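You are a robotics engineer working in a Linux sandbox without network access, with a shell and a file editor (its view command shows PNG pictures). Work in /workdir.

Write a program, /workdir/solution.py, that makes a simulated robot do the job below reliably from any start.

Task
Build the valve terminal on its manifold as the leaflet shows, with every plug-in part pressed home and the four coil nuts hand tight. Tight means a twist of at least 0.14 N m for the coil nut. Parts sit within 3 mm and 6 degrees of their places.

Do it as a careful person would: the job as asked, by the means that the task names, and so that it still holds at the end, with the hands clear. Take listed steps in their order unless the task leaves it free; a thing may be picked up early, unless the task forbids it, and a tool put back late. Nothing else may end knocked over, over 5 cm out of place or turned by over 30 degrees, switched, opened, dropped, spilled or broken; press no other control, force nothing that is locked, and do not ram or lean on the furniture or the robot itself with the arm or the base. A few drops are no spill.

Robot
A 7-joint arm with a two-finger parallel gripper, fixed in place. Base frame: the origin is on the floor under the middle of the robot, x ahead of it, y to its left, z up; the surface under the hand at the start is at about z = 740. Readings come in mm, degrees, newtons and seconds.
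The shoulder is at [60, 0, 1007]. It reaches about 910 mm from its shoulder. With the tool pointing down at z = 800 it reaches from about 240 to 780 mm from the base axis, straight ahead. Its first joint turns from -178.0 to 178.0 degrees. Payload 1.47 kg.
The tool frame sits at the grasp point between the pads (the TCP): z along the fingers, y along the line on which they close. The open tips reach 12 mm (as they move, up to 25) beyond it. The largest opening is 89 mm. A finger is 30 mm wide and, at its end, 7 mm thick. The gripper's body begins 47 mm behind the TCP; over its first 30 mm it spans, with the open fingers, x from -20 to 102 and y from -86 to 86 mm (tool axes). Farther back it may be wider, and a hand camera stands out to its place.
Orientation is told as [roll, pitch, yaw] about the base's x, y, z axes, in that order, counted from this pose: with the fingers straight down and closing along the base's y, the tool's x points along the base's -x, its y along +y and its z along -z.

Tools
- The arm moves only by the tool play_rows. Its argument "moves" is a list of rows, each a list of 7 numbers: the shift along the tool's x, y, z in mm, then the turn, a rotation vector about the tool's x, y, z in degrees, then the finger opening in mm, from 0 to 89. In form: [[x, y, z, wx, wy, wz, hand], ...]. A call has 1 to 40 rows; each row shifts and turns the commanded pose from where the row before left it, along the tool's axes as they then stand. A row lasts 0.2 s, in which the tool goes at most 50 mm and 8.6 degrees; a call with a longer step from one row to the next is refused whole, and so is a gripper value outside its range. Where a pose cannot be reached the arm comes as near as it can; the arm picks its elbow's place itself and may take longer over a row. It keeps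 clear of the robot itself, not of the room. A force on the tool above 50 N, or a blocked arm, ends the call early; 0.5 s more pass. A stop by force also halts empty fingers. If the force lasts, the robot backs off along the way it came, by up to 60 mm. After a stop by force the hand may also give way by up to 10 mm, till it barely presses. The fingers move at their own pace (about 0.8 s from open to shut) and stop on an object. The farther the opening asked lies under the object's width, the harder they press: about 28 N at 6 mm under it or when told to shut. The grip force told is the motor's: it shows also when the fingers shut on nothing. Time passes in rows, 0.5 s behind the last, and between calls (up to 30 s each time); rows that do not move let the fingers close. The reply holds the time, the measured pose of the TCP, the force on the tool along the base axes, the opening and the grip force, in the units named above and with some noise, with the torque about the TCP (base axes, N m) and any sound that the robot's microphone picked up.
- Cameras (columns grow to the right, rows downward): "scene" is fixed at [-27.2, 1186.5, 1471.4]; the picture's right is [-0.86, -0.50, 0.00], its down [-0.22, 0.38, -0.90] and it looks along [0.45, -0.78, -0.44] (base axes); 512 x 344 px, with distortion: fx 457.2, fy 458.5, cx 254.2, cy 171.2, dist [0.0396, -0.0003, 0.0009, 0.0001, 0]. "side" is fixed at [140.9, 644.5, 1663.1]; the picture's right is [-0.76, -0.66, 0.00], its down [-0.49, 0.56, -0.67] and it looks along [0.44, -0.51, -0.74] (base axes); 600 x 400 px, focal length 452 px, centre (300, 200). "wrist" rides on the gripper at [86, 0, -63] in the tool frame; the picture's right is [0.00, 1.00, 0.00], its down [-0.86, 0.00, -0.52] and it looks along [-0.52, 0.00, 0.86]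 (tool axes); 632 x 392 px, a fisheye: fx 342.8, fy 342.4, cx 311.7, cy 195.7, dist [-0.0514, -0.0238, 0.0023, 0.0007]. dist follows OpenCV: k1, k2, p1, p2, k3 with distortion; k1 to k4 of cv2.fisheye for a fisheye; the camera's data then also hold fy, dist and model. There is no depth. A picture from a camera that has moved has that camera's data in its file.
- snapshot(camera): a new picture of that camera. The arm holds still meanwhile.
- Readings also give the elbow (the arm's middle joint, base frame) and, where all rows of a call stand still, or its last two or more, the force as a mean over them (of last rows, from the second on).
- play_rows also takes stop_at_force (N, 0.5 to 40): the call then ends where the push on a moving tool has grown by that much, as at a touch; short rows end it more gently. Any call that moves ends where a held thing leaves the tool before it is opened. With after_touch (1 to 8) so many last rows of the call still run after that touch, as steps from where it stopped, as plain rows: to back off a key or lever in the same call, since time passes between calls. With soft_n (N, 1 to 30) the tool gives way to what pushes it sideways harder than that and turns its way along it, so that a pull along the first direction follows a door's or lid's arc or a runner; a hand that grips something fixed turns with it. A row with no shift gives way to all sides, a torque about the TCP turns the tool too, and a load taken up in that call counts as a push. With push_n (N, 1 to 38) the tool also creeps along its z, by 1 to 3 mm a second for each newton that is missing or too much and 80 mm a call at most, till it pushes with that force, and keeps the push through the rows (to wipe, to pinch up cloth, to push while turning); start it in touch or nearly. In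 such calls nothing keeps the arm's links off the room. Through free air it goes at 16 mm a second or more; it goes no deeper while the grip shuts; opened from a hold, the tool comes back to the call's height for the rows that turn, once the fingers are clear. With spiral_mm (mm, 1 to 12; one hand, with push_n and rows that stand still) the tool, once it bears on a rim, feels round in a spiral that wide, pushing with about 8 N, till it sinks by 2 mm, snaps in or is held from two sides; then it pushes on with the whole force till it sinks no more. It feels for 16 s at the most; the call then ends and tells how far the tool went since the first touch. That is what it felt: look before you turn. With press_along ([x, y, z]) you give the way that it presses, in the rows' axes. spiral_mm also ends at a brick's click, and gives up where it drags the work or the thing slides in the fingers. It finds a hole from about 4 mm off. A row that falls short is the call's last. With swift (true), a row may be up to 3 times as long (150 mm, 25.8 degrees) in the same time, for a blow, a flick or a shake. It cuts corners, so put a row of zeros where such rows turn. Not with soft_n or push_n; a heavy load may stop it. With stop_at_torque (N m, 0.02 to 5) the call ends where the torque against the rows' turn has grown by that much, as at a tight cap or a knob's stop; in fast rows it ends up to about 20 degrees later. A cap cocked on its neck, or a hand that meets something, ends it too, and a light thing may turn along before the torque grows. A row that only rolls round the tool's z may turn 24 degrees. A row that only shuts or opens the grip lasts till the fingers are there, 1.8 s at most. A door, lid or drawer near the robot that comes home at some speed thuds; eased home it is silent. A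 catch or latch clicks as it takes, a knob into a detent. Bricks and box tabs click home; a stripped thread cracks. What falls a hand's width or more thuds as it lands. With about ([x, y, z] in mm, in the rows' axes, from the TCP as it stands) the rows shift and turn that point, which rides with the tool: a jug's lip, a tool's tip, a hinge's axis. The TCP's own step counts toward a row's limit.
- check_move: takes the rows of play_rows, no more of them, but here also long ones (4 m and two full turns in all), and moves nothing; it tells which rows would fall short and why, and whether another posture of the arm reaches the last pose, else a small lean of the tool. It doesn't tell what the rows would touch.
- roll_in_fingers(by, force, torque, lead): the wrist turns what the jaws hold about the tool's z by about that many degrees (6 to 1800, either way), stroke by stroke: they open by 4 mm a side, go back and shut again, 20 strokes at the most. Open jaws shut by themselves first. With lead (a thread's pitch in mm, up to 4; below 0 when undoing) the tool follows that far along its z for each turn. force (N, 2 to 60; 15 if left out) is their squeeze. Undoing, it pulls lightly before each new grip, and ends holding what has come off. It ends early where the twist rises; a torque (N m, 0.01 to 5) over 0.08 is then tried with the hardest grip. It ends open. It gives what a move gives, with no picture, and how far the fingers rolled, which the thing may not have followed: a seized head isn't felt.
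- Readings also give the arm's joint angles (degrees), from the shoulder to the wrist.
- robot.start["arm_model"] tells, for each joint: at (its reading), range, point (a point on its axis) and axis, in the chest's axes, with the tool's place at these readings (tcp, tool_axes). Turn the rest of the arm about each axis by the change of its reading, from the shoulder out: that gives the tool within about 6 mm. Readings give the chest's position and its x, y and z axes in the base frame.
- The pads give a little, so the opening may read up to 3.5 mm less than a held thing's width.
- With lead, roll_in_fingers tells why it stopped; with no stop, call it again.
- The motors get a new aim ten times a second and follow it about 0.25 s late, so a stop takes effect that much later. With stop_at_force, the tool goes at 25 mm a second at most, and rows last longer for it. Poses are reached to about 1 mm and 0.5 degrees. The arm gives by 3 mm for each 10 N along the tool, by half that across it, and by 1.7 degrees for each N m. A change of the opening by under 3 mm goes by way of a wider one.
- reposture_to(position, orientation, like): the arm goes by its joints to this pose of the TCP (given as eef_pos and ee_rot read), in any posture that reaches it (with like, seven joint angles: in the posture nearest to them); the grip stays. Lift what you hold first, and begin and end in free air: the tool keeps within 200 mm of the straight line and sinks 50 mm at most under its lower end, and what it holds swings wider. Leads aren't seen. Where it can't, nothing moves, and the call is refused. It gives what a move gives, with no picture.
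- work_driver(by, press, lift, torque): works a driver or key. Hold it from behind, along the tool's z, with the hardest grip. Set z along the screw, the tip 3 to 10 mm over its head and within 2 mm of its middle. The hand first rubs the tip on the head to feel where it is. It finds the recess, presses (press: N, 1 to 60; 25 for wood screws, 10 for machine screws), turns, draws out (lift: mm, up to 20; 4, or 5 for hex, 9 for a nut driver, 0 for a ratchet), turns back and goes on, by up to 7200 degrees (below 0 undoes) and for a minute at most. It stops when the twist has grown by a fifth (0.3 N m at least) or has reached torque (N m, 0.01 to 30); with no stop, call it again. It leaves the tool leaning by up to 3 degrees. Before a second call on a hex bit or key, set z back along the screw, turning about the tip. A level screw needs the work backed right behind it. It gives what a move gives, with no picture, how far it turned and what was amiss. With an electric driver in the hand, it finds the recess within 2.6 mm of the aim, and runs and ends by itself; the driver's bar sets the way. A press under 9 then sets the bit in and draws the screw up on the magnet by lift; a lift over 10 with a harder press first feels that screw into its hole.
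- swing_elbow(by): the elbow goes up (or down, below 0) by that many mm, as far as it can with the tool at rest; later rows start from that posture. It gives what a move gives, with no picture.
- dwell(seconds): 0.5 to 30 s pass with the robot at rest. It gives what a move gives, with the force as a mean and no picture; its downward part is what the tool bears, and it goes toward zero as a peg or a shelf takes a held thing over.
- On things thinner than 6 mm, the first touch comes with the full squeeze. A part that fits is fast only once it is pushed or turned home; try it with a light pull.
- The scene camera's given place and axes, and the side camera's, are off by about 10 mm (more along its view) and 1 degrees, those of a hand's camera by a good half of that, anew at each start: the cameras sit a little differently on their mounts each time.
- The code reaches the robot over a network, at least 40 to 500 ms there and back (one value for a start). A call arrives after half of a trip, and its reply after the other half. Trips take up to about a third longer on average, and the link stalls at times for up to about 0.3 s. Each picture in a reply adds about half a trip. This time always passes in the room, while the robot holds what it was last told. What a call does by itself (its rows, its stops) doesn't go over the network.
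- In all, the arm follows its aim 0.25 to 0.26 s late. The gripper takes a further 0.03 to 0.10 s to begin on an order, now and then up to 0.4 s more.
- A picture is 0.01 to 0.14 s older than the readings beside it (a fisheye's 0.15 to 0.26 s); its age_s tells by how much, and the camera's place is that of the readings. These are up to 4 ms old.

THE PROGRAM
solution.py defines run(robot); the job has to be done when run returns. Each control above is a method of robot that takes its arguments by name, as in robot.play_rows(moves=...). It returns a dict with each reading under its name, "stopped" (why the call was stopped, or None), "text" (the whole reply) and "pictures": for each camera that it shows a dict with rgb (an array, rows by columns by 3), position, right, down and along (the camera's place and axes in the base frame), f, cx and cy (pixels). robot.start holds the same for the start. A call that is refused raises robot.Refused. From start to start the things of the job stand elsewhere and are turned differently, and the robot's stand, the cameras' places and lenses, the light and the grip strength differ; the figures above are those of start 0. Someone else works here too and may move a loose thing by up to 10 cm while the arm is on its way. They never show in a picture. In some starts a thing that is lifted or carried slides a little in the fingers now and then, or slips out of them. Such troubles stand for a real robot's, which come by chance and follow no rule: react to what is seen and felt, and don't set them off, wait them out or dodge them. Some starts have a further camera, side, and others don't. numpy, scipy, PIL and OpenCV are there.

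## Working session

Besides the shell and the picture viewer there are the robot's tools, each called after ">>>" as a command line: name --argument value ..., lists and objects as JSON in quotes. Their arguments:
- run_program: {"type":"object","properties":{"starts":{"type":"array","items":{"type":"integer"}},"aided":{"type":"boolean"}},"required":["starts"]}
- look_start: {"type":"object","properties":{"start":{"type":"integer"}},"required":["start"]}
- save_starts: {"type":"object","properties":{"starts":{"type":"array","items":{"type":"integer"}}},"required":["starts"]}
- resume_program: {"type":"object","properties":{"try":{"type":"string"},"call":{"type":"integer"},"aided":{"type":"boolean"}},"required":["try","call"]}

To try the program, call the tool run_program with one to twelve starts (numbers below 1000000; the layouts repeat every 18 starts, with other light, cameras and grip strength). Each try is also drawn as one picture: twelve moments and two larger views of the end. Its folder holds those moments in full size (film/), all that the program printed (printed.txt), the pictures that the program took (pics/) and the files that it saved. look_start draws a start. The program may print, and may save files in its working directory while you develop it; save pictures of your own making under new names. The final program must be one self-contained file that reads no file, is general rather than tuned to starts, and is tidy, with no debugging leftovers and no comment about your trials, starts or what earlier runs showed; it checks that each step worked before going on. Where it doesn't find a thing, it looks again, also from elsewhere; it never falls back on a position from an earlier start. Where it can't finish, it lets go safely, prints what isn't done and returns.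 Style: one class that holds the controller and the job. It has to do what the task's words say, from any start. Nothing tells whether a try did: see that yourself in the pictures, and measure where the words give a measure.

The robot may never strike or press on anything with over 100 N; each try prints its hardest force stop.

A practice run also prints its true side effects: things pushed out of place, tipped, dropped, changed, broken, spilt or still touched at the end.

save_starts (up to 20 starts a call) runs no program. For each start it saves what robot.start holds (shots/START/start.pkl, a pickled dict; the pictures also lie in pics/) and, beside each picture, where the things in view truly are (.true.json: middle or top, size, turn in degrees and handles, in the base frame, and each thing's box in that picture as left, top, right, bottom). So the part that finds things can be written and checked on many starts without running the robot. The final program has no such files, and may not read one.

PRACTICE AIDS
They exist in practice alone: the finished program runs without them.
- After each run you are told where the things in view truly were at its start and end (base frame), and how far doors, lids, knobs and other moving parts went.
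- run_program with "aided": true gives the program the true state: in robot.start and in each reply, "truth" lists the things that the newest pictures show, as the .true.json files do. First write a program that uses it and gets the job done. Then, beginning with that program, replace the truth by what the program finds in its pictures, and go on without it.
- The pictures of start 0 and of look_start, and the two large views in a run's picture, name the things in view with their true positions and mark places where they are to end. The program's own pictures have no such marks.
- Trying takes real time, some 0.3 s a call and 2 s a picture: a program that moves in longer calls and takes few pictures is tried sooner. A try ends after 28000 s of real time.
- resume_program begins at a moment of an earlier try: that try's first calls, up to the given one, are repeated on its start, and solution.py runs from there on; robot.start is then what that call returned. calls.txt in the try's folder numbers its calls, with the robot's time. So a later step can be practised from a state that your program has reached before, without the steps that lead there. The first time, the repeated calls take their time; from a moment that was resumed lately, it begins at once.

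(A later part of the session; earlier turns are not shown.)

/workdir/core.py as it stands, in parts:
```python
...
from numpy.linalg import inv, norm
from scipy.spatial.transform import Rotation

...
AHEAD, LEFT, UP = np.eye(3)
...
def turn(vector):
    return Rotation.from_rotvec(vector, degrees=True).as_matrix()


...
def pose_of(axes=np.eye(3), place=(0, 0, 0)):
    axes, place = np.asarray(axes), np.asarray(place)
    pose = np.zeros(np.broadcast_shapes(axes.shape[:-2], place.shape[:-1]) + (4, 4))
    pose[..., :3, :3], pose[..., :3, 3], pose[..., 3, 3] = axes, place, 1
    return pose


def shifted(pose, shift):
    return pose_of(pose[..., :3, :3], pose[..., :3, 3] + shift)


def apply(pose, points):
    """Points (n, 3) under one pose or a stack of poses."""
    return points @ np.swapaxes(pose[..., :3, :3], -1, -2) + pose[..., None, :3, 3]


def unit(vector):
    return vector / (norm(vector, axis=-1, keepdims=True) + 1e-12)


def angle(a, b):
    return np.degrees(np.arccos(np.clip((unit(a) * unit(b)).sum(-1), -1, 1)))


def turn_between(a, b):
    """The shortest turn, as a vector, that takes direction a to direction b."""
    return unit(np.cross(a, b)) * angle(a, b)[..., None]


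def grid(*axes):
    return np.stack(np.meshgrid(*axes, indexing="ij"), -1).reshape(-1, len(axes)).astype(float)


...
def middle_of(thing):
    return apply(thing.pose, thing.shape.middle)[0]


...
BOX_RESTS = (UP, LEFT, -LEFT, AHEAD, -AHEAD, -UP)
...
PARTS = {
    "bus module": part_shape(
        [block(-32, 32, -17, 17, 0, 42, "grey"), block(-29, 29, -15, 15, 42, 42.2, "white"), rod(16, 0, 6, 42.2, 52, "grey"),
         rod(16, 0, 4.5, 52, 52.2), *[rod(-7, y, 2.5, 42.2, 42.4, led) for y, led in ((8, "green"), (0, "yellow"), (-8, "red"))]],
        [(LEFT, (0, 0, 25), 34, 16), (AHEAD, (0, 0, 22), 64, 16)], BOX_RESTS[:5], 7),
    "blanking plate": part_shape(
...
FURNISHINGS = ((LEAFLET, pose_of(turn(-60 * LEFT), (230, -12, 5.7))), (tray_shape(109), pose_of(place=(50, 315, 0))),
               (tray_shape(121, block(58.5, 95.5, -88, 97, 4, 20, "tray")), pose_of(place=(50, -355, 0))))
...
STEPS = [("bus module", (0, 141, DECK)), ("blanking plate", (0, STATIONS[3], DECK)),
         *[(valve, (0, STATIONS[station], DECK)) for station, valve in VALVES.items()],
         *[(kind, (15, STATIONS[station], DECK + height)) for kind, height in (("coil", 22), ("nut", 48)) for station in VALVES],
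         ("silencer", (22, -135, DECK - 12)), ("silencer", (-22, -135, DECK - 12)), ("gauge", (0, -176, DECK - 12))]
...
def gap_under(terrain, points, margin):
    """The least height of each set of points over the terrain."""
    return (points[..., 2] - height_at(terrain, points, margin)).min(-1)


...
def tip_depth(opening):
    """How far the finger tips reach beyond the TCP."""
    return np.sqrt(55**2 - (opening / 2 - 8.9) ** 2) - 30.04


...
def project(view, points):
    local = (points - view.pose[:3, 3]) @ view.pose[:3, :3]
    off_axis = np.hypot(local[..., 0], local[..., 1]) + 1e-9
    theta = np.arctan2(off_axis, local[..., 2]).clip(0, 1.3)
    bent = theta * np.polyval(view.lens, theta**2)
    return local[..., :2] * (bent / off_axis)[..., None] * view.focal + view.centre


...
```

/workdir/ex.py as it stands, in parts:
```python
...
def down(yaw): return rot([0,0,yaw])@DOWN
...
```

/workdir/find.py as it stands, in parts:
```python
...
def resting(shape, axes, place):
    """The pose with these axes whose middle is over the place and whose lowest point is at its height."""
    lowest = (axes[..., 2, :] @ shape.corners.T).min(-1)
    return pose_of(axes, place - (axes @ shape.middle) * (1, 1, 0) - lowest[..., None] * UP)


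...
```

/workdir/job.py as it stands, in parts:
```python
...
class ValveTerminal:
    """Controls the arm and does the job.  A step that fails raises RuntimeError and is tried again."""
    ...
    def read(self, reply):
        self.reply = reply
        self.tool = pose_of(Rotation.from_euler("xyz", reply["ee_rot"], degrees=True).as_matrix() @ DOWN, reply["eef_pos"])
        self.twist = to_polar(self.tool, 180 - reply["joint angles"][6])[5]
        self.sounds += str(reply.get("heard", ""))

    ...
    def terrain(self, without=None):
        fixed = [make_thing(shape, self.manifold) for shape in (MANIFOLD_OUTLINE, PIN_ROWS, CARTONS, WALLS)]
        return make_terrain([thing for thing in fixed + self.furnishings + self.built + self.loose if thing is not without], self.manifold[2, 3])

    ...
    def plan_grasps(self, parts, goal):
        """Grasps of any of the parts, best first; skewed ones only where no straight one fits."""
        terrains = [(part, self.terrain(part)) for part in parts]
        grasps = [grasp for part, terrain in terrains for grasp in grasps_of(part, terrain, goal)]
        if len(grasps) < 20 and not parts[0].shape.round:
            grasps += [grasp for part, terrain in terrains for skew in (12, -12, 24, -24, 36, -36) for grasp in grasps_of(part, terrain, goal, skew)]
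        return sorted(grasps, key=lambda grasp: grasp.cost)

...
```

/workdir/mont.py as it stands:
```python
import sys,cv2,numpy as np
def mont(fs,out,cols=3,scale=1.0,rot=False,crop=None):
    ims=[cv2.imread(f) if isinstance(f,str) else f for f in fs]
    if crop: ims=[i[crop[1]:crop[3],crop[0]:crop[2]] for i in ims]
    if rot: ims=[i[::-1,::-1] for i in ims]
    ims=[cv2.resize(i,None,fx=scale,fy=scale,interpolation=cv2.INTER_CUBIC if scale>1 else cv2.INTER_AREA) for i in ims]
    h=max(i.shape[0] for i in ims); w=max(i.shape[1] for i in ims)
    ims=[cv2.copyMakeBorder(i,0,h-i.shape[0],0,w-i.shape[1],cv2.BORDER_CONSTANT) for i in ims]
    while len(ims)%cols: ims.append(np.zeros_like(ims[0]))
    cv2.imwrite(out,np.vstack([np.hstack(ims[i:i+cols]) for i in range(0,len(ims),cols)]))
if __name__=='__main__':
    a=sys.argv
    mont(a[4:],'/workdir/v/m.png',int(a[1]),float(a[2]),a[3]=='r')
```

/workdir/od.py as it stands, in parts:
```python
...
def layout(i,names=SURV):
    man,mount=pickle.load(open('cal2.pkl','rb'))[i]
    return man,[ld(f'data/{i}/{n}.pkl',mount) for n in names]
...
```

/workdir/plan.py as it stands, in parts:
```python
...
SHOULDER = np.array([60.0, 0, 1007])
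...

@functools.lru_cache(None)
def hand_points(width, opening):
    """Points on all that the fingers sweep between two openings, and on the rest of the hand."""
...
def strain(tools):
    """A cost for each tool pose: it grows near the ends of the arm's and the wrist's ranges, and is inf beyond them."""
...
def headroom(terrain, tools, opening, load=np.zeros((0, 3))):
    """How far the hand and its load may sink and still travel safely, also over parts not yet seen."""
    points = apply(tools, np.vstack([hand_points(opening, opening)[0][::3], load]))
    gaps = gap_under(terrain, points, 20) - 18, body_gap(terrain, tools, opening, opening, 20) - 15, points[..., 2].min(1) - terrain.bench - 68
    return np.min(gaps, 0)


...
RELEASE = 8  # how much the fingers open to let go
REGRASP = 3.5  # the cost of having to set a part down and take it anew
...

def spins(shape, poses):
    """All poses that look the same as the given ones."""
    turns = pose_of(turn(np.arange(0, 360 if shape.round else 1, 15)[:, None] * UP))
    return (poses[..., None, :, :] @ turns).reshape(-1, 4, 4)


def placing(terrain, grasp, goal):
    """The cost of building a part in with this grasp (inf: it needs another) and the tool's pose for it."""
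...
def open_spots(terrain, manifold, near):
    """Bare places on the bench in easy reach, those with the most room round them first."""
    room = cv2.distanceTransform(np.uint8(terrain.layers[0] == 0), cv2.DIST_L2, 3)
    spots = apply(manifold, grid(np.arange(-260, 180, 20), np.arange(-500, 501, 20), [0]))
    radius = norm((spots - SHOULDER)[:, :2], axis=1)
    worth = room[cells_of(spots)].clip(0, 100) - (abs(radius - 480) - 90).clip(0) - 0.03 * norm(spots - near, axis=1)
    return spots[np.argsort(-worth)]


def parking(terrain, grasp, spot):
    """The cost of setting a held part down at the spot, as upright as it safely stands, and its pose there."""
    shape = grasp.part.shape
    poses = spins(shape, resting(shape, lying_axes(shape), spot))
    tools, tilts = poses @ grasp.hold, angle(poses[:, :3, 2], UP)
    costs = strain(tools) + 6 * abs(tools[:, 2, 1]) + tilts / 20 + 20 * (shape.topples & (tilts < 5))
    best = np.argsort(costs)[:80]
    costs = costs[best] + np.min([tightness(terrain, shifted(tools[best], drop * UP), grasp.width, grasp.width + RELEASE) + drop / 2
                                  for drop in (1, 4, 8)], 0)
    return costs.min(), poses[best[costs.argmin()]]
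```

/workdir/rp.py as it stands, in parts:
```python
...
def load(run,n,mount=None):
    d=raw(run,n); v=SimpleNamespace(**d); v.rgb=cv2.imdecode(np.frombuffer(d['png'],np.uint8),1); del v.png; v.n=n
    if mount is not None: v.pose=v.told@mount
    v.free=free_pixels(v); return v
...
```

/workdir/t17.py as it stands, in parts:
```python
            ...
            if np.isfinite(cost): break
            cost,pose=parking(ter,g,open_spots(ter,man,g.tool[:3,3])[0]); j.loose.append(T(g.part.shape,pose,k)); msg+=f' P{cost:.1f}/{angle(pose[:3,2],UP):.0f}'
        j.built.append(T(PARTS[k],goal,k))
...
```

```bash
cd /workdir; python3 - <<'EOF'
s=open('plan.py').read()
a=s.index('@functools.lru_cache(None)\ndef holds_of'); b=s.index('def spins(')
s=s[:a]+'''def outlook(shape, holds, width):
    """For each hold, the cost of the best way to set the part down; the more upright, the lower."""
    hand = np.vstack(hand_points(width, width + RELEASE))
    hand, costs = hand[ConvexHull(hand).vertices], []
    for up in np.r_[shape.rests, shape.rests * (-1, 1, 1)]:
        own_up = up @ holds[:, :3, :3]
        drop = (shape.corners @ up).min() + 2.5 - holds[:, :3, 3] @ up - (own_up @ hand.T).min(1)
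        tilt = angle(own_up, -UP)
        cost = angle(up, UP) / 20 + (tilt / 55) ** 2 + 6 * abs(own_up[:, 1]) + drop.clip(0) / 2 + 20 * (shape.topples and up[2] > 0.99)
        costs.append(np.where((tilt < 62) & (drop < 7), cost, 15))
    return np.min(costs, 0)


@functools.lru_cache(None)
def holds_of(kind):
    """The ways to hold a part: the tool's poses in the part's frame, the grips they belong to and their costs."""
    shape, holds = PARTS[kind], []
    for grip, (closing, centre, width, most_lean) in enumerate(shape.grips):
        across = (shape.skin - centre) @ closing
        faces = [shape.skin[(abs(side * across - width / 2) < 0.9) & (side * shape.normals @ closing > 0.8)] for side in (-1, 1)]
        pitch, aside, depth = grid(np.arange(0, 360, 7.5), (0, -3, 3, -6, 6, -9, 9, -12, 12, -20, 20), (12, 9, 6, 3.5, 1.5, 0, -2, -4, -7, -12)).T
        axes = turn(pitch[:, None] * closing) @ np.c_[np.cross(closing, -UP), closing, -UP]
        tools = pose_of(axes, centre - axes[..., 0] * aside[:, None] - axes[..., 2] * (tip_depth(width) - depth)[:, None])
        back, shares, middles = np.float32(inv(tools)), [], []
        for face in faces:
            own = apply(back, np.float32(face))
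            on_pad = (abs(own[..., 0]) < 14) & (abs(own[..., 2] - tip_depth(width) + 19) < 18.5)
            shares.append(on_pad.sum(1) / on_pad.sum(1).max())
            middles.append(on_pad @ face / on_pad.sum(1).clip(1)[:, None])
        share, lever = np.minimum(*shares), norm(((middles[0] + middles[1]) / 2 - centre)[:, :2], axis=1)
        wider, lean = apply(back, np.float32(shape.skin[abs(across) > width / 2 + 1][::2])), angle(axes[..., 2], -UP)
        in_the_way = ((abs(wider[..., 0]) < 17) & (wider[..., 2] < tip_depth(width) + 2) & (abs(wider[..., 1]) < width / 2 + 18)).any(1)
        cost = 1.5 * (1 - share) ** 2 + 0.04 * lever + 0.02 * abs(aside) + 0.015 * abs(depth - 8) + 0.5 * grip
        good = (share > 0.25) & ~in_the_way & (apply(back, np.float32(shape.corners))[..., 2].min(1) > -40)
        for roll in (0,) if shape.round else (0, 180):
            rolled = tools[good] @ pose_of(turn(roll * UP))
            later = np.where(lean[good] > most_lean, REGRASP + outlook(shape, rolled, width), lean[good] / 30)
            holds.append((rolled, np.full(good.sum(), grip), cost[good] + later))
    return [np.concatenate(column) for column in zip(*holds)]


'''+s[b:]
s=s.replace("gaps = gap_under(terrain, points, 20) - 18, body_gap","gaps = gap_under(terrain, points, 20) - 24, body_gap")
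s=s.replace("np.arange(-260, 180, 20)","np.arange(-200, 180, 20)")
open('plan.py','w').write(s)
s=open('core.py').read()
s=s.replace("from scipy.spatial.transform import Rotation","from scipy.spatial import ConvexHull\nfrom scipy.spatial.transform import Rotation")
open('core.py','w').write(s)
EOF
cat > t20.py <<'EOF'
# regrasp chains for parts lying in all rests at some places
from od import *
import sys,resource
T=make_thing
exec(open('job.py').read())
man,_=layout(0,[]); gain,fs=pickle.load(open('fix.pkl','rb'))[0]
rng=np.random.default_rng(0)
for k in sys.argv[1:]:
  si=[s[0] for s in STEPS].index(k); sh=PARTS[k]
  for up in sh.rests:
    out=[]
    for trial in range(4):
        j=ValveTerminal.__new__(ValveTerminal); j.manifold=man; j.furnishings=[T(s,p) for (s,_),p in zip(FURNISHINGS,fs)]
        j.built=[T(PARTS[a],man@pose_of(place=p),a) for a,p in STEPS[:si]]
        ax=turn(rng.uniform(0,360)*UP)@turn(turn_between(up+1e-6*LEFT,UP)); pl=apply(man,np.array([(-150,100,0),(50,320,4),(-250,-400,0),(110,0,0)][trial],float))[0]
        j.loose=[T(sh,resting(sh,ax,pl),k)]; goal=man@pose_of(place=STEPS[si][1]); g2=shifted(goal,5*UP) if k=='nut' else goal; msg=''
        for n in range(5):
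            gs=j.plan_grasps(j.loose,g2)
            if not gs: msg+=' NONE'; break
            g=gs[0]; j.loose=[]; ter=j.terrain(); cost=placing(ter,g,g2)[0]
            msg+=f' l{angle(g.hold[:3,2],-UP):.0f}t{angle(g.tool[:3,2],-UP):.0f}w{g.width}'
            if np.isfinite(cost): break
            cost,pose=parking(ter,g,open_spots(ter,man,g.tool[:3,3])[0]); j.loose.append(T(sh,pose,k)); msg+=f' P{cost:.1f}/{angle(pose[:3,2],UP):.0f}'
        out.append(msg)
    print(k[:6],up.round(1),' |'.join(out))
print(resource.getrusage(0).ru_maxrss//1024)
EOF
export OMP_NUM_THREADS=1; time python3 t20.py "bus module" "blanking plate" "red valve" coil nut silencer gauge
```

```text
bus mo [0. 0. 1.]  l0t0w34 | l0t0w34 | l0t0w34 | l0t0w34
bus mo [0. 1. 0.]  l38t52w64 P1.3/0 l0t0w64 | l38t52w64 P1.3/0 l0t0w34 | l38t52w64 P1.3/0 l0t0w34 | l45t45w64 P1.7/0 l0t0w64
bus mo [-0. -1. -0.]  l38t52w64 P1.3/0 l0t0w34 | l90t0w64 P5.0/90 l38t52w64 P1.4/0 l0t0w34 | l60t30w64 P1.9/0 l0t0w64 | l60t30w64 P1.8/0 l0t0w34
bus mo [1. 0. 0.]  l38t53w34 P1.2/0 l0t0w34 | l38t53w34 P1.2/0 l0t0w34 | l60t30w34 P1.7/0 l0t0w34 | l45t45w34 P1.7/0 l0t0w34
bus mo [-1. -0. -0.]  l38t53w34 P1.2/0 l0t0w34 | l38t53w34 P1.2/0 l0t0w34 | l60t30w34 P1.7/0 l0t0w34 | l45t45w34 P1.7/0 l0t0w34
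blanki [0. 0. 1.]  l0t0w22 | l0t0w22 | l0t0w22 | l0t0w22
blanki [0. 1. 0.]  l60t30w64 P2.3/0 l0t0w64 | l90t0w64 P5.0/90 l60t30w64 P2.3/0 l0t0w22 | l60t30w64 P2.4/0 l0t0w22 | l60t30w64 P2.3/0 l0t0w64
blanki [-0. -1. -0.]  l90t0w64 P5.0/90 l90t0w64 P5.0/90 l90t0w64 P5.0/90 l90t0w64 P5.0/90 l90t0w64 P5.0/90 | l90t0w64 P5.0/90 l38t52w64 P1.8/0 l0t0w22 | l60t30w64 P1.9/0 l0t0w64 | l90t0w64 P5.0/90 l90t0w64 P5.0/90 l90t0w64 P5.0/90 l90t0w64 P5.0/90 l90t0w64 P5.0/90
blanki [1. 0. 0.]  l60t30w22 P2.0/0 l0t0w22 | l90t0w22 P5.0/90 l38t53w22 P1.3/0 l0t0w22 | l53t38w22 P1.4/0 l0t0w22 | l60t30w22 P2.0/0 l0t0w22
blanki [-1. -0. -0.]  l60t30w22 P2.0/0 l0t0w22 | l90t0w22 P5.0/90 l30t60w22 P0.8/0 l0t0w22 | l53t38w22 P1.4/0 l0t0w22 | l60t30w22 P2.0/0 l0t0w22
blanki [-0. -0. -1.]  l150t30w64 P6.6/90 l60t30w64 P2.3/0 l0t0w64 | l150t30w22 P6.2/90 l60t30w22 P2.0/0 l0t0w22 | l150t30w22 P6.2/90 l53t38w22 P1.4/0 l0t0w22 | l150t30w22 P6.2/90 l53t38w22 P1.4/0 l0t0w22
red va [0. 0. 1.]  l0t0w64 | l0t0w64 | l0t0w64 | l0t0w64
red va [0. 1. 0.]  l60t30w64 P2.1/0 l0t0w64 | l38t52w64 P1.4/0 l0t0w64 | l60t30w64 P2.1/0 l0t0w64 | l90t0w64 P5.0/90 l90t0w64 P5.0/90 l90t0w64 P5.0/90 l90t0w64 P5.0/90 l90t0w64 P5.0/90
red va [-0. -1. -0.]  l60t30w64 P2.1/0 l0t0w64 | l60t30w64 P2.1/0 l0t0w64 | l60t30w64 P2.1/0 l0t0w64 | l90t0w64 P5.0/90 l90t0w64 P5.0/90 l90t0w64 P5.0/90 l90t0w64 P5.0/90 l90t0w64 P5.0/90
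red va [1. 0. 0.]  l90t0w22 P5.0/90 l60t30w22 P1.9/0 l0t0w64 | l90t0w22 P5.0/90 l38t53w22 P1.3/0 l0t0w64 | l60t30w22 P2.0/0 l0t0w64 | l90t0w22 P5.0/90 l60t30w22 P1.9/0 l0t0w64
red va [-1. -0. -0.]  l60t30w22 P1.9/0 l0t0w64 | l90t0w22 P5.0/90 l38t53w22 P1.5/0 l0t0w64 | l38t53w22 P1.5/0 l0t0w64 | l90t0w22 P5.0/90 l60t30w22 P1.9/0 l0t0w64
coil [0. 0. 1.]  l0t0w24 | l0t0w24 | l0t0w24 | l0t0w24
coil [0. 1. 0.]  l90t0w37 P5.0/90 l90t0w37 P5.0/90 l90t0w37 P5.0/90 l90t0w37 P5.0/90 l90t0w37 P5.0/90 | l60t30w37 P1.9/0 l0t0w24 | l38t52w37 P1.3/0 l0t0w24 | l83t8w37 P5.0/90 l60t30w37 P1.9/0 l0t0w24
coil [-0. -1. -0.]  l60t30w37 P1.9/0 l0t0w24 | l97t8w37 P5.0/90 l38t52w37 P1.3/0 l0t0w24 | l60t30w37 P2.0/0 l0t0w24 | l90t0w37 P5.0/90 l97t8w37 P5.0/90 l60t30w37 P1.9/0 l0t0w24
coil [1. 0. 0.]  l60t30w24 P1.8/0 l0t0w24 | l38t53w24 P1.3/0 l0t0w24 | l60t30w24 P1.9/0 l0t0w24 | l90t0w24 P5.0/90 l38t53w24 P1.3/0 l0t0w24
coil [-1. -0. -0.]  l38t53w24 P1.3/0 l0t0w24 | l30t60w24 P0.8/0 l0t0w24 | l38t53w24 P1.3/0 l0t0w24 | l60t30w24 P1.9/0 l0t0w24
nut [0. 0. 1.]  l0t0w22 | l0t0w22 | l0t0w22 | l0t0w22
nut [1. 0. 0.]  l90t0w22 P5.0/90 l90t0w22 P5.0/90 l90t0w22 P5.0/90 l90t0w22 P5.0/90 l90t0w22 P5.0/90 | l90t0w22 P5.0/90 l90t0w22 P5.0/90 l90t0w22 P5.0/90 l90t0w22 P5.0/90 l90t0w22 P5.0/90 | l90t0w22 P5.0/90 l90t0w22 P5.0/90 l90t0w22 P5.0/90 l90t0w22 P5.0/90 l90t0w22 P5.0/90 | l90t0w22 P5.0/90 l90t0w22 P5.0/90 l90t0w22 P5.0/90 l90t0w22 P5.0/90 l90t0w22 P5.0/90
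silenc [0. 0. 1.]  l0t0w16 | l0t0w16 | l0t0w16 | l0t0w16
silenc [1. 0. 0.]  l30t60w16 | l30t60w16 | l30t60w16 | l90t0w16 P5.0/90 l38t53w16
silenc [-0. -0. -1.]  l120t60w16 P5.4/90 l38t53w16 | l120t60w16 P5.4/90 l38t53w16 | l120t60w16 P5.4/90 l38t53w16 | l120t60w16 P5.4/90 l38t53w16
gauge [0. 0. 1.]  l0t0w40 | l0t0w40 | l0t0w40 | l0t0w40
gauge [1. 0. 0.]  l30t60w40 | l90t0w40 P3.8/59 l8t52w40 | l30t60w40 | l83t8w40 P3.6/59 l8t52w40
gauge [0.9 0.  0.5]  l8t52w40 | l0t59w40 | l38t22w40 | l53t7w40
gauge [-0. -0. -1.]  l127t52w40 P5.7/90 l38t53w40 | l127t52w40 P5.7/90 l38t53w40 | l127t52w40 P5.7/90 l38t53w40 | l150t30w40 P6.3/90 l38t53w40
212
real	1m57.695s
user	1m55.574s
sys	0m0.562s
```

```bash
cd /workdir; python3 - <<'EOF'
s=open('plan.py').read()
s=s.replace('''def outlook(shape, holds, width):''','''def awkwardness(shape, tilts):
    """The cost of leaving a part so tilted; one that would topple is laid down, and can be built in from there."""
    return np.where(tilts < 5, 30, (tilts - 80).clip(0) / 10) if shape.topples else tilts / 10


def outlook(shape, holds, width):''')
s=s.replace('''        cost = angle(up, UP) / 20 + (tilt / 55) ** 2 + 6 * abs(own_up[:, 1]) + drop.clip(0) / 2 + 20 * (shape.topples and up[2] > 0.99)
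        costs.append(np.where((tilt < 62) & (drop < 7), cost, 15))''','''        cost = awkwardness(shape, angle(up, UP)) + (tilt / 55) ** 2 + 6 * abs(own_up[:, 1]) + drop.clip(0) / 2
        costs.append(np.where((tilt < 62) & (drop < 7), cost, 30))''')
s=s.replace('''    tools, tilts = poses @ grasp.hold, angle(poses[:, :3, 2], UP)
    costs = strain(tools) + 6 * abs(tools[:, 2, 1]) + tilts / 20 + 20 * (shape.topples & (tilts < 5))
''','''    tools, tops = poses @ grasp.hold, poses[:, :3, 2]
    costs = strain(tools) + 6 * abs(tools[:, 2, 1]) + awkwardness(shape, angle(tops, UP)) + tops @ unit((spot - SHOULDER) * (1, 1, 0))
''')
s=s.replace('''"""The cost of setting a held part down at the spot, as upright as it safely stands, and its pose there."""''','''"""The cost of setting a held part down at the spot, upright or else with its top toward the robot, and its pose there."""''')
s=s.replace('"""For each hold, the cost of the best way to set the part down; the more upright, the lower."""','"""For each hold, the cost of the best way to set the part down."""')
open('plan.py','w').write(s)
s=open('core.py').read()
s=s.replace("[(LEFT, (0, 0, 25), 34, 16), (AHEAD, (0, 0, 22), 64, 16)], BOX_RESTS[:5], 7)","[(LEFT, (0, 0, 25), 34, 16), (AHEAD, (0, 0, 22), 64, 16)], (*BOX_RESTS[:5], (0.23, 0, -0.97)), 7)")
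open('core.py','w').write(s)
EOF
export OMP_NUM_THREADS=1; (python3 t20.py "bus module" "blanking plate" nut > a.txt &  python3 t20.py "red valve" coil silencer gauge > b.txt; wait); cat a.txt b.txt | cut -c1-200
cat > t21.py <<'EOF'
from rp import *
import sys
ims=[]
for run,n in (('014_start12',int(sys.argv[1])),('014_start10',66)):
    v=load(run,n); k,p=v.subject; t=T(PARTS[k],p,k); c=middle_of(t); q=project(v,c).astype(int)
    ims.append(cv2.resize(v.rgb[max(q[1]-50,0):q[1]+50,q[0]-50:q[0]+50,::-1],(400,400),interpolation=cv2.INTER_CUBIC))
cv2.imwrite('v/m.png',np.hstack(ims))
EOF
sed -n '1225,1237p' runs/014_start12/log.txt | grep picture
```

```text
bus mo [0. 0. 1.]  l0t0w34 | l0t0w34 | l0t0w34 | l0t0w34
bus mo [0. 1. 0.]  l38t52w64 P1.3/0 l0t0w64 | l38t52w64 P1.3/0 l0t0w64 | l38t52w64 P1.3/0 l0t0w34 | l45t45w64 P1.7/0 l0t0w64
bus mo [-0. -1. -0.]  l38t52w64 P1.3/0 l0t0w34 | l90t0w64 P8.5/90 l38t52w64 P1.3/0 l0t0w34 | l60t30w64 P1.9/0 l0t0w34 | l60t30w64 P1.8/0 l0t0w34
bus mo [1. 0. 0.]  l38t53w34 P1.2/0 l0t0w34 | l38t53w34 P1.2/0 l0t0w34 | l60t30w34 P1.7/0 l0t0w34 | l45t45w34 P1.7/0 l0t0w34
bus mo [-1. -0. -0.]  l38t53w34 P1.2/0 l0t0w34 | l38t53w34 P1.2/0 l0t0w34 | l60t30w34 P1.7/0 l0t0w34 | l45t45w34 P1.7/0 l0t0w34
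bus mo [ 0.2  0.  -1. ]  l150t17w34 P10.6/90 l60t30w34 P1.7/0 l0t0w34 | l127t39w34 P9.6/90 l38t53w34 P1.2/0 l0t0w34 | l127t39w34 P9.6/90 l38t53w34 P1.2/0 l0t0w34 | l150t17w34 P10.6/90 l60t30w34 P1.7/0
blanki [0. 0. 1.]  l0t0w22 | l0t0w22 | l0t0w22 | l0t0w22
blanki [0. 1. 0.]  l60t30w64 P2.3/0 l0t0w64 | l60t30w64 P2.3/0 l0t0w22 | l60t30w64 P2.4/0 l0t0w22 | l90t0w64 P8.5/90 l60t30w64 P2.3/0 l0t0w64
blanki [-0. -1. -0.]  l60t30w64 P1.9/0 l0t0w22 | l90t0w64 P8.7/90 l60t30w64 P1.9/0 l0t0w22 | l60t30w64 P1.9/0 l0t0w22 | l90t0w64 P8.5/90 l38t52w64 P1.9/0 l0t0w64
blanki [1. 0. 0.]  l60t30w22 P2.0/0 l0t0w22 | l38t53w22 P1.3/0 l0t0w22 | l60t30w22 P2.1/0 l0t0w22 | l90t0w22 P8.7/90 l60t30w22 P2.0/0 l0t0w22
blanki [-1. -0. -0.]  l30t60w22 P0.8/0 l0t0w22 | l60t30w22 P2.0/0 l0t0w22 | l30t60w22 P0.8/0 l0t0w22 | l60t30w22 P3.4/0 l0t0w22
blanki [-0. -0. -1.]  l150t30w22 P10.7/90 l60t30w22 P2.0/0 l0t0w22 | l150t30w22 P10.6/90 l30t60w22 P0.8/0 l0t0w22 | l150t30w22 P10.6/90 l38t53w22 P1.3/0 l0t0w22 | l142t38w22 P10.7/90 l60t30w22 P2.0/0 
nut [0. 0. 1.]  l0t0w22 | l0t0w22 | l0t0w22 | l0t0w22
nut [1. 0. 0.]  l60t30w22 P3.5/0 l0t0w22 | l60t30w22 P3.5/0 l0t0w22 | l60t30w22 P3.5/0 l0t0w22 | l90t0w22 P8.5/90 l60t30w22 P3.5/0 l0t0w22
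195
red va [0. 0. 1.]  l0t0w64 | l0t0w64 | l0t0w64 | l0t0w22
red va [0. 1. 0.]  l38t52w64 P1.4/0 l0t0w64 | l38t52w64 P1.6/0 l0t0w64 | l38t52w64 P1.5/0 l0t0w64 | l90t0w64 P8.5/90 l38t52w64 P1.4/0 l0t0w64
red va [-0. -1. -0.]  l60t30w64 P2.1/0 l0t0w64 | l90t0w64 P8.7/90 l60t30w64 P2.1/0 l0t0w64 | l60t30w64 P2.1/0 l0t0w64 | l30t60w9 P0.8/0 l0t0w64
red va [1. 0. 0.]  l38t53w22 P1.3/0 l0t0w64 | l38t53w22 P1.3/0 l0t0w64 | l60t30w22 P2.0/0 l0t0w64 | l60t30w22 P1.9/0 l0t0w64
red va [-1. -0. -0.]  l60t30w22 P1.9/0 l0t0w64 | l38t53w22 P1.5/0 l0t0w64 | l60t30w22 P2.0/0 l0t0w64 | l90t0w22 P8.5/90 l30t60w22 P0.9/0 l0t0w64
coil [0. 0. 1.]  l0t0w24 | l0t0w24 | l0t0w24 | l0t0w24
coil [0. 1. 0.]  l38t52w37 P1.3/0 l0t0w24 | l90t0w37 P8.7/90 l60t30w37 P1.9/0 l0t0w24 | l60t30w37 P2.0/0 l0t0w24 | l60t30w37 P1.9/0 l0t0w24
coil [-0. -1. -0.]  l97t8w37 P8.8/90 l60t30w37 P1.9/0 l0t0w24 | l97t8w37 P8.8/90 l60t30w37 P1.9/0 l0t0w24 | l60t30w37 P2.0/0 l0t0w24 | l90t0w37 P8.7/90 l60t30w37 P1.9/0 l0t0w24
coil [1. 0. 0.]  l60t30w24 P1.9/0 l0t0w24 | l90t0w24 P8.5/90 l38t53w24 P1.3/0 l0t0w24 | l60t30w24 P1.9/0 l0t0w24 | l60t30w24 P1.9/0 l0t0w24
coil [-1. -0. -0.]  l60t30w24 P1.9/0 l0t0w24 | l90t0w24 P8.7/90 l53t38w24 P1.5/0 l0t0w24 | l60t30w24 P1.9/0 l0t0w24 | l90t0w24 P8.5/90 l30t60w24 P0.8/0 l0t0w24
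silenc [0. 0. 1.]  l0t0w16 | l0t0w16 | l0t0w16 | l0t0w16
silenc [1. 0. 0.]  l90t0w16 P0.5/90 l90t0w16 P0.5/90 l90t0w16 P0.5/90 l90t0w16 P0.5/90 l90t0w16 P0.5/90 | l38t53w16 | l90t0w16 P0.5/90 l90t0w16 P0.5/90 l90t0w16 P0.5/90 l90t0w16 P0.5/90 l90t0w16 P0.5/
silenc [-0. -0. -1.]  l120t60w16 P1.4/90 l90t0w16 P0.5/90 l90t0w16 P0.5/90 l90t0w16 P0.5/90 l90t0w16 P0.5/90 | l120t60w16 P1.4/90 l90t0w16 P0.5/90 l90t0w16 P0.5/90 l90t0w16 P0.5/90 l90t0w16 P0.5/90 | 
gauge [0. 0. 1.]  l0t0w40 | l0t0w40 | l0t0w40 | l0t0w40
gauge [1. 0. 0.]  l83t8w40 P0.2/59 l53t7w40 | l90t0w40 P0.5/59 l8t52w40 | l38t53w40 | l83t8w40 P0.2/59 l53t7w40
gauge [0.9 0.  0.5]  l38t22w40 | l23t37w40 | l8t52w40 | l53t7w40
gauge [-0. -0. -1.]  l127t53w40 P1.9/90 l83t8w40 P0.2/59 l53t7w40 | l127t52w40 P1.9/90 l30t60w40 | l127t52w40 P1.9/90 l30t60w40 | l150t30w40 P2.8/90 l30t60w40
197
1081   1839     picture 129
```

```bash
cd /workdir; sed -i 's|np.where(tilts < 5, 30, (tilts - 80).clip(0) / 10) if shape.topples else tilts / 10|np.where(tilts < 5, 30, tilts / 10 - 4) if shape.topples else tilts / 10|' plan.py; export OMP_NUM_THREADS=1; sed -i "s|msg+=f' l{angle|msg+=f' c{g.cost:.1f}l{angle|" t20.py; python3 t20.py silencer gauge | cut -c1-220; python3 t21.py 129
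```

```text
silenc [0. 0. 1.]  c0.2l0t0w16 | c0.2l0t0w16 | c0.2l0t0w16 | c0.2l0t0w16
silenc [1. 0. 0.]  c4.2l38t53w16 | c4.2l38t53w16 | c4.2l38t53w16 | c4.8l45t45w16
silenc [-0. -0. -1.]  c11.1l120t60w16 P5.4/90 c6.6l38t53w16 | c11.0l120t60w16 P5.4/90 c4.9l30t60w16 | c11.1l120t60w16 P5.4/90 c4.9l30t60w16 | c11.1l120t60w16 P5.4/90 c6.6l38t53w16
gauge [0. 0. 1.]  c0.1l0t0w40 | c0.1l0t0w40 | c0.1l0t0w40 | c0.1l0t0w40
gauge [1. 0. 0.]  c2.8l30t60w40 | c5.9l90t0w40 P2.5/59 c1.5l15t44w40 | c4.0l45t45w40 | c5.8l83t8w40 P2.2/59 c2.7l45t14w40
gauge [0.9 0.  0.5]  c3.1l53t7w40 | c1.3l8t52w40 | c1.3l8t52w40 | c2.7l45t14w40
gauge [-0. -0. -1.]  c10.8l127t52w40 P5.9/90 c4.6l30t60w40 | c10.8l127t53w40 P5.9/90 c3.5l30t60w40 | c10.8l127t52w40 P5.9/90 c3.5l30t60w40 | c11.2l127t52w40 P6.2/90 c4.6l30t60w40
194
```

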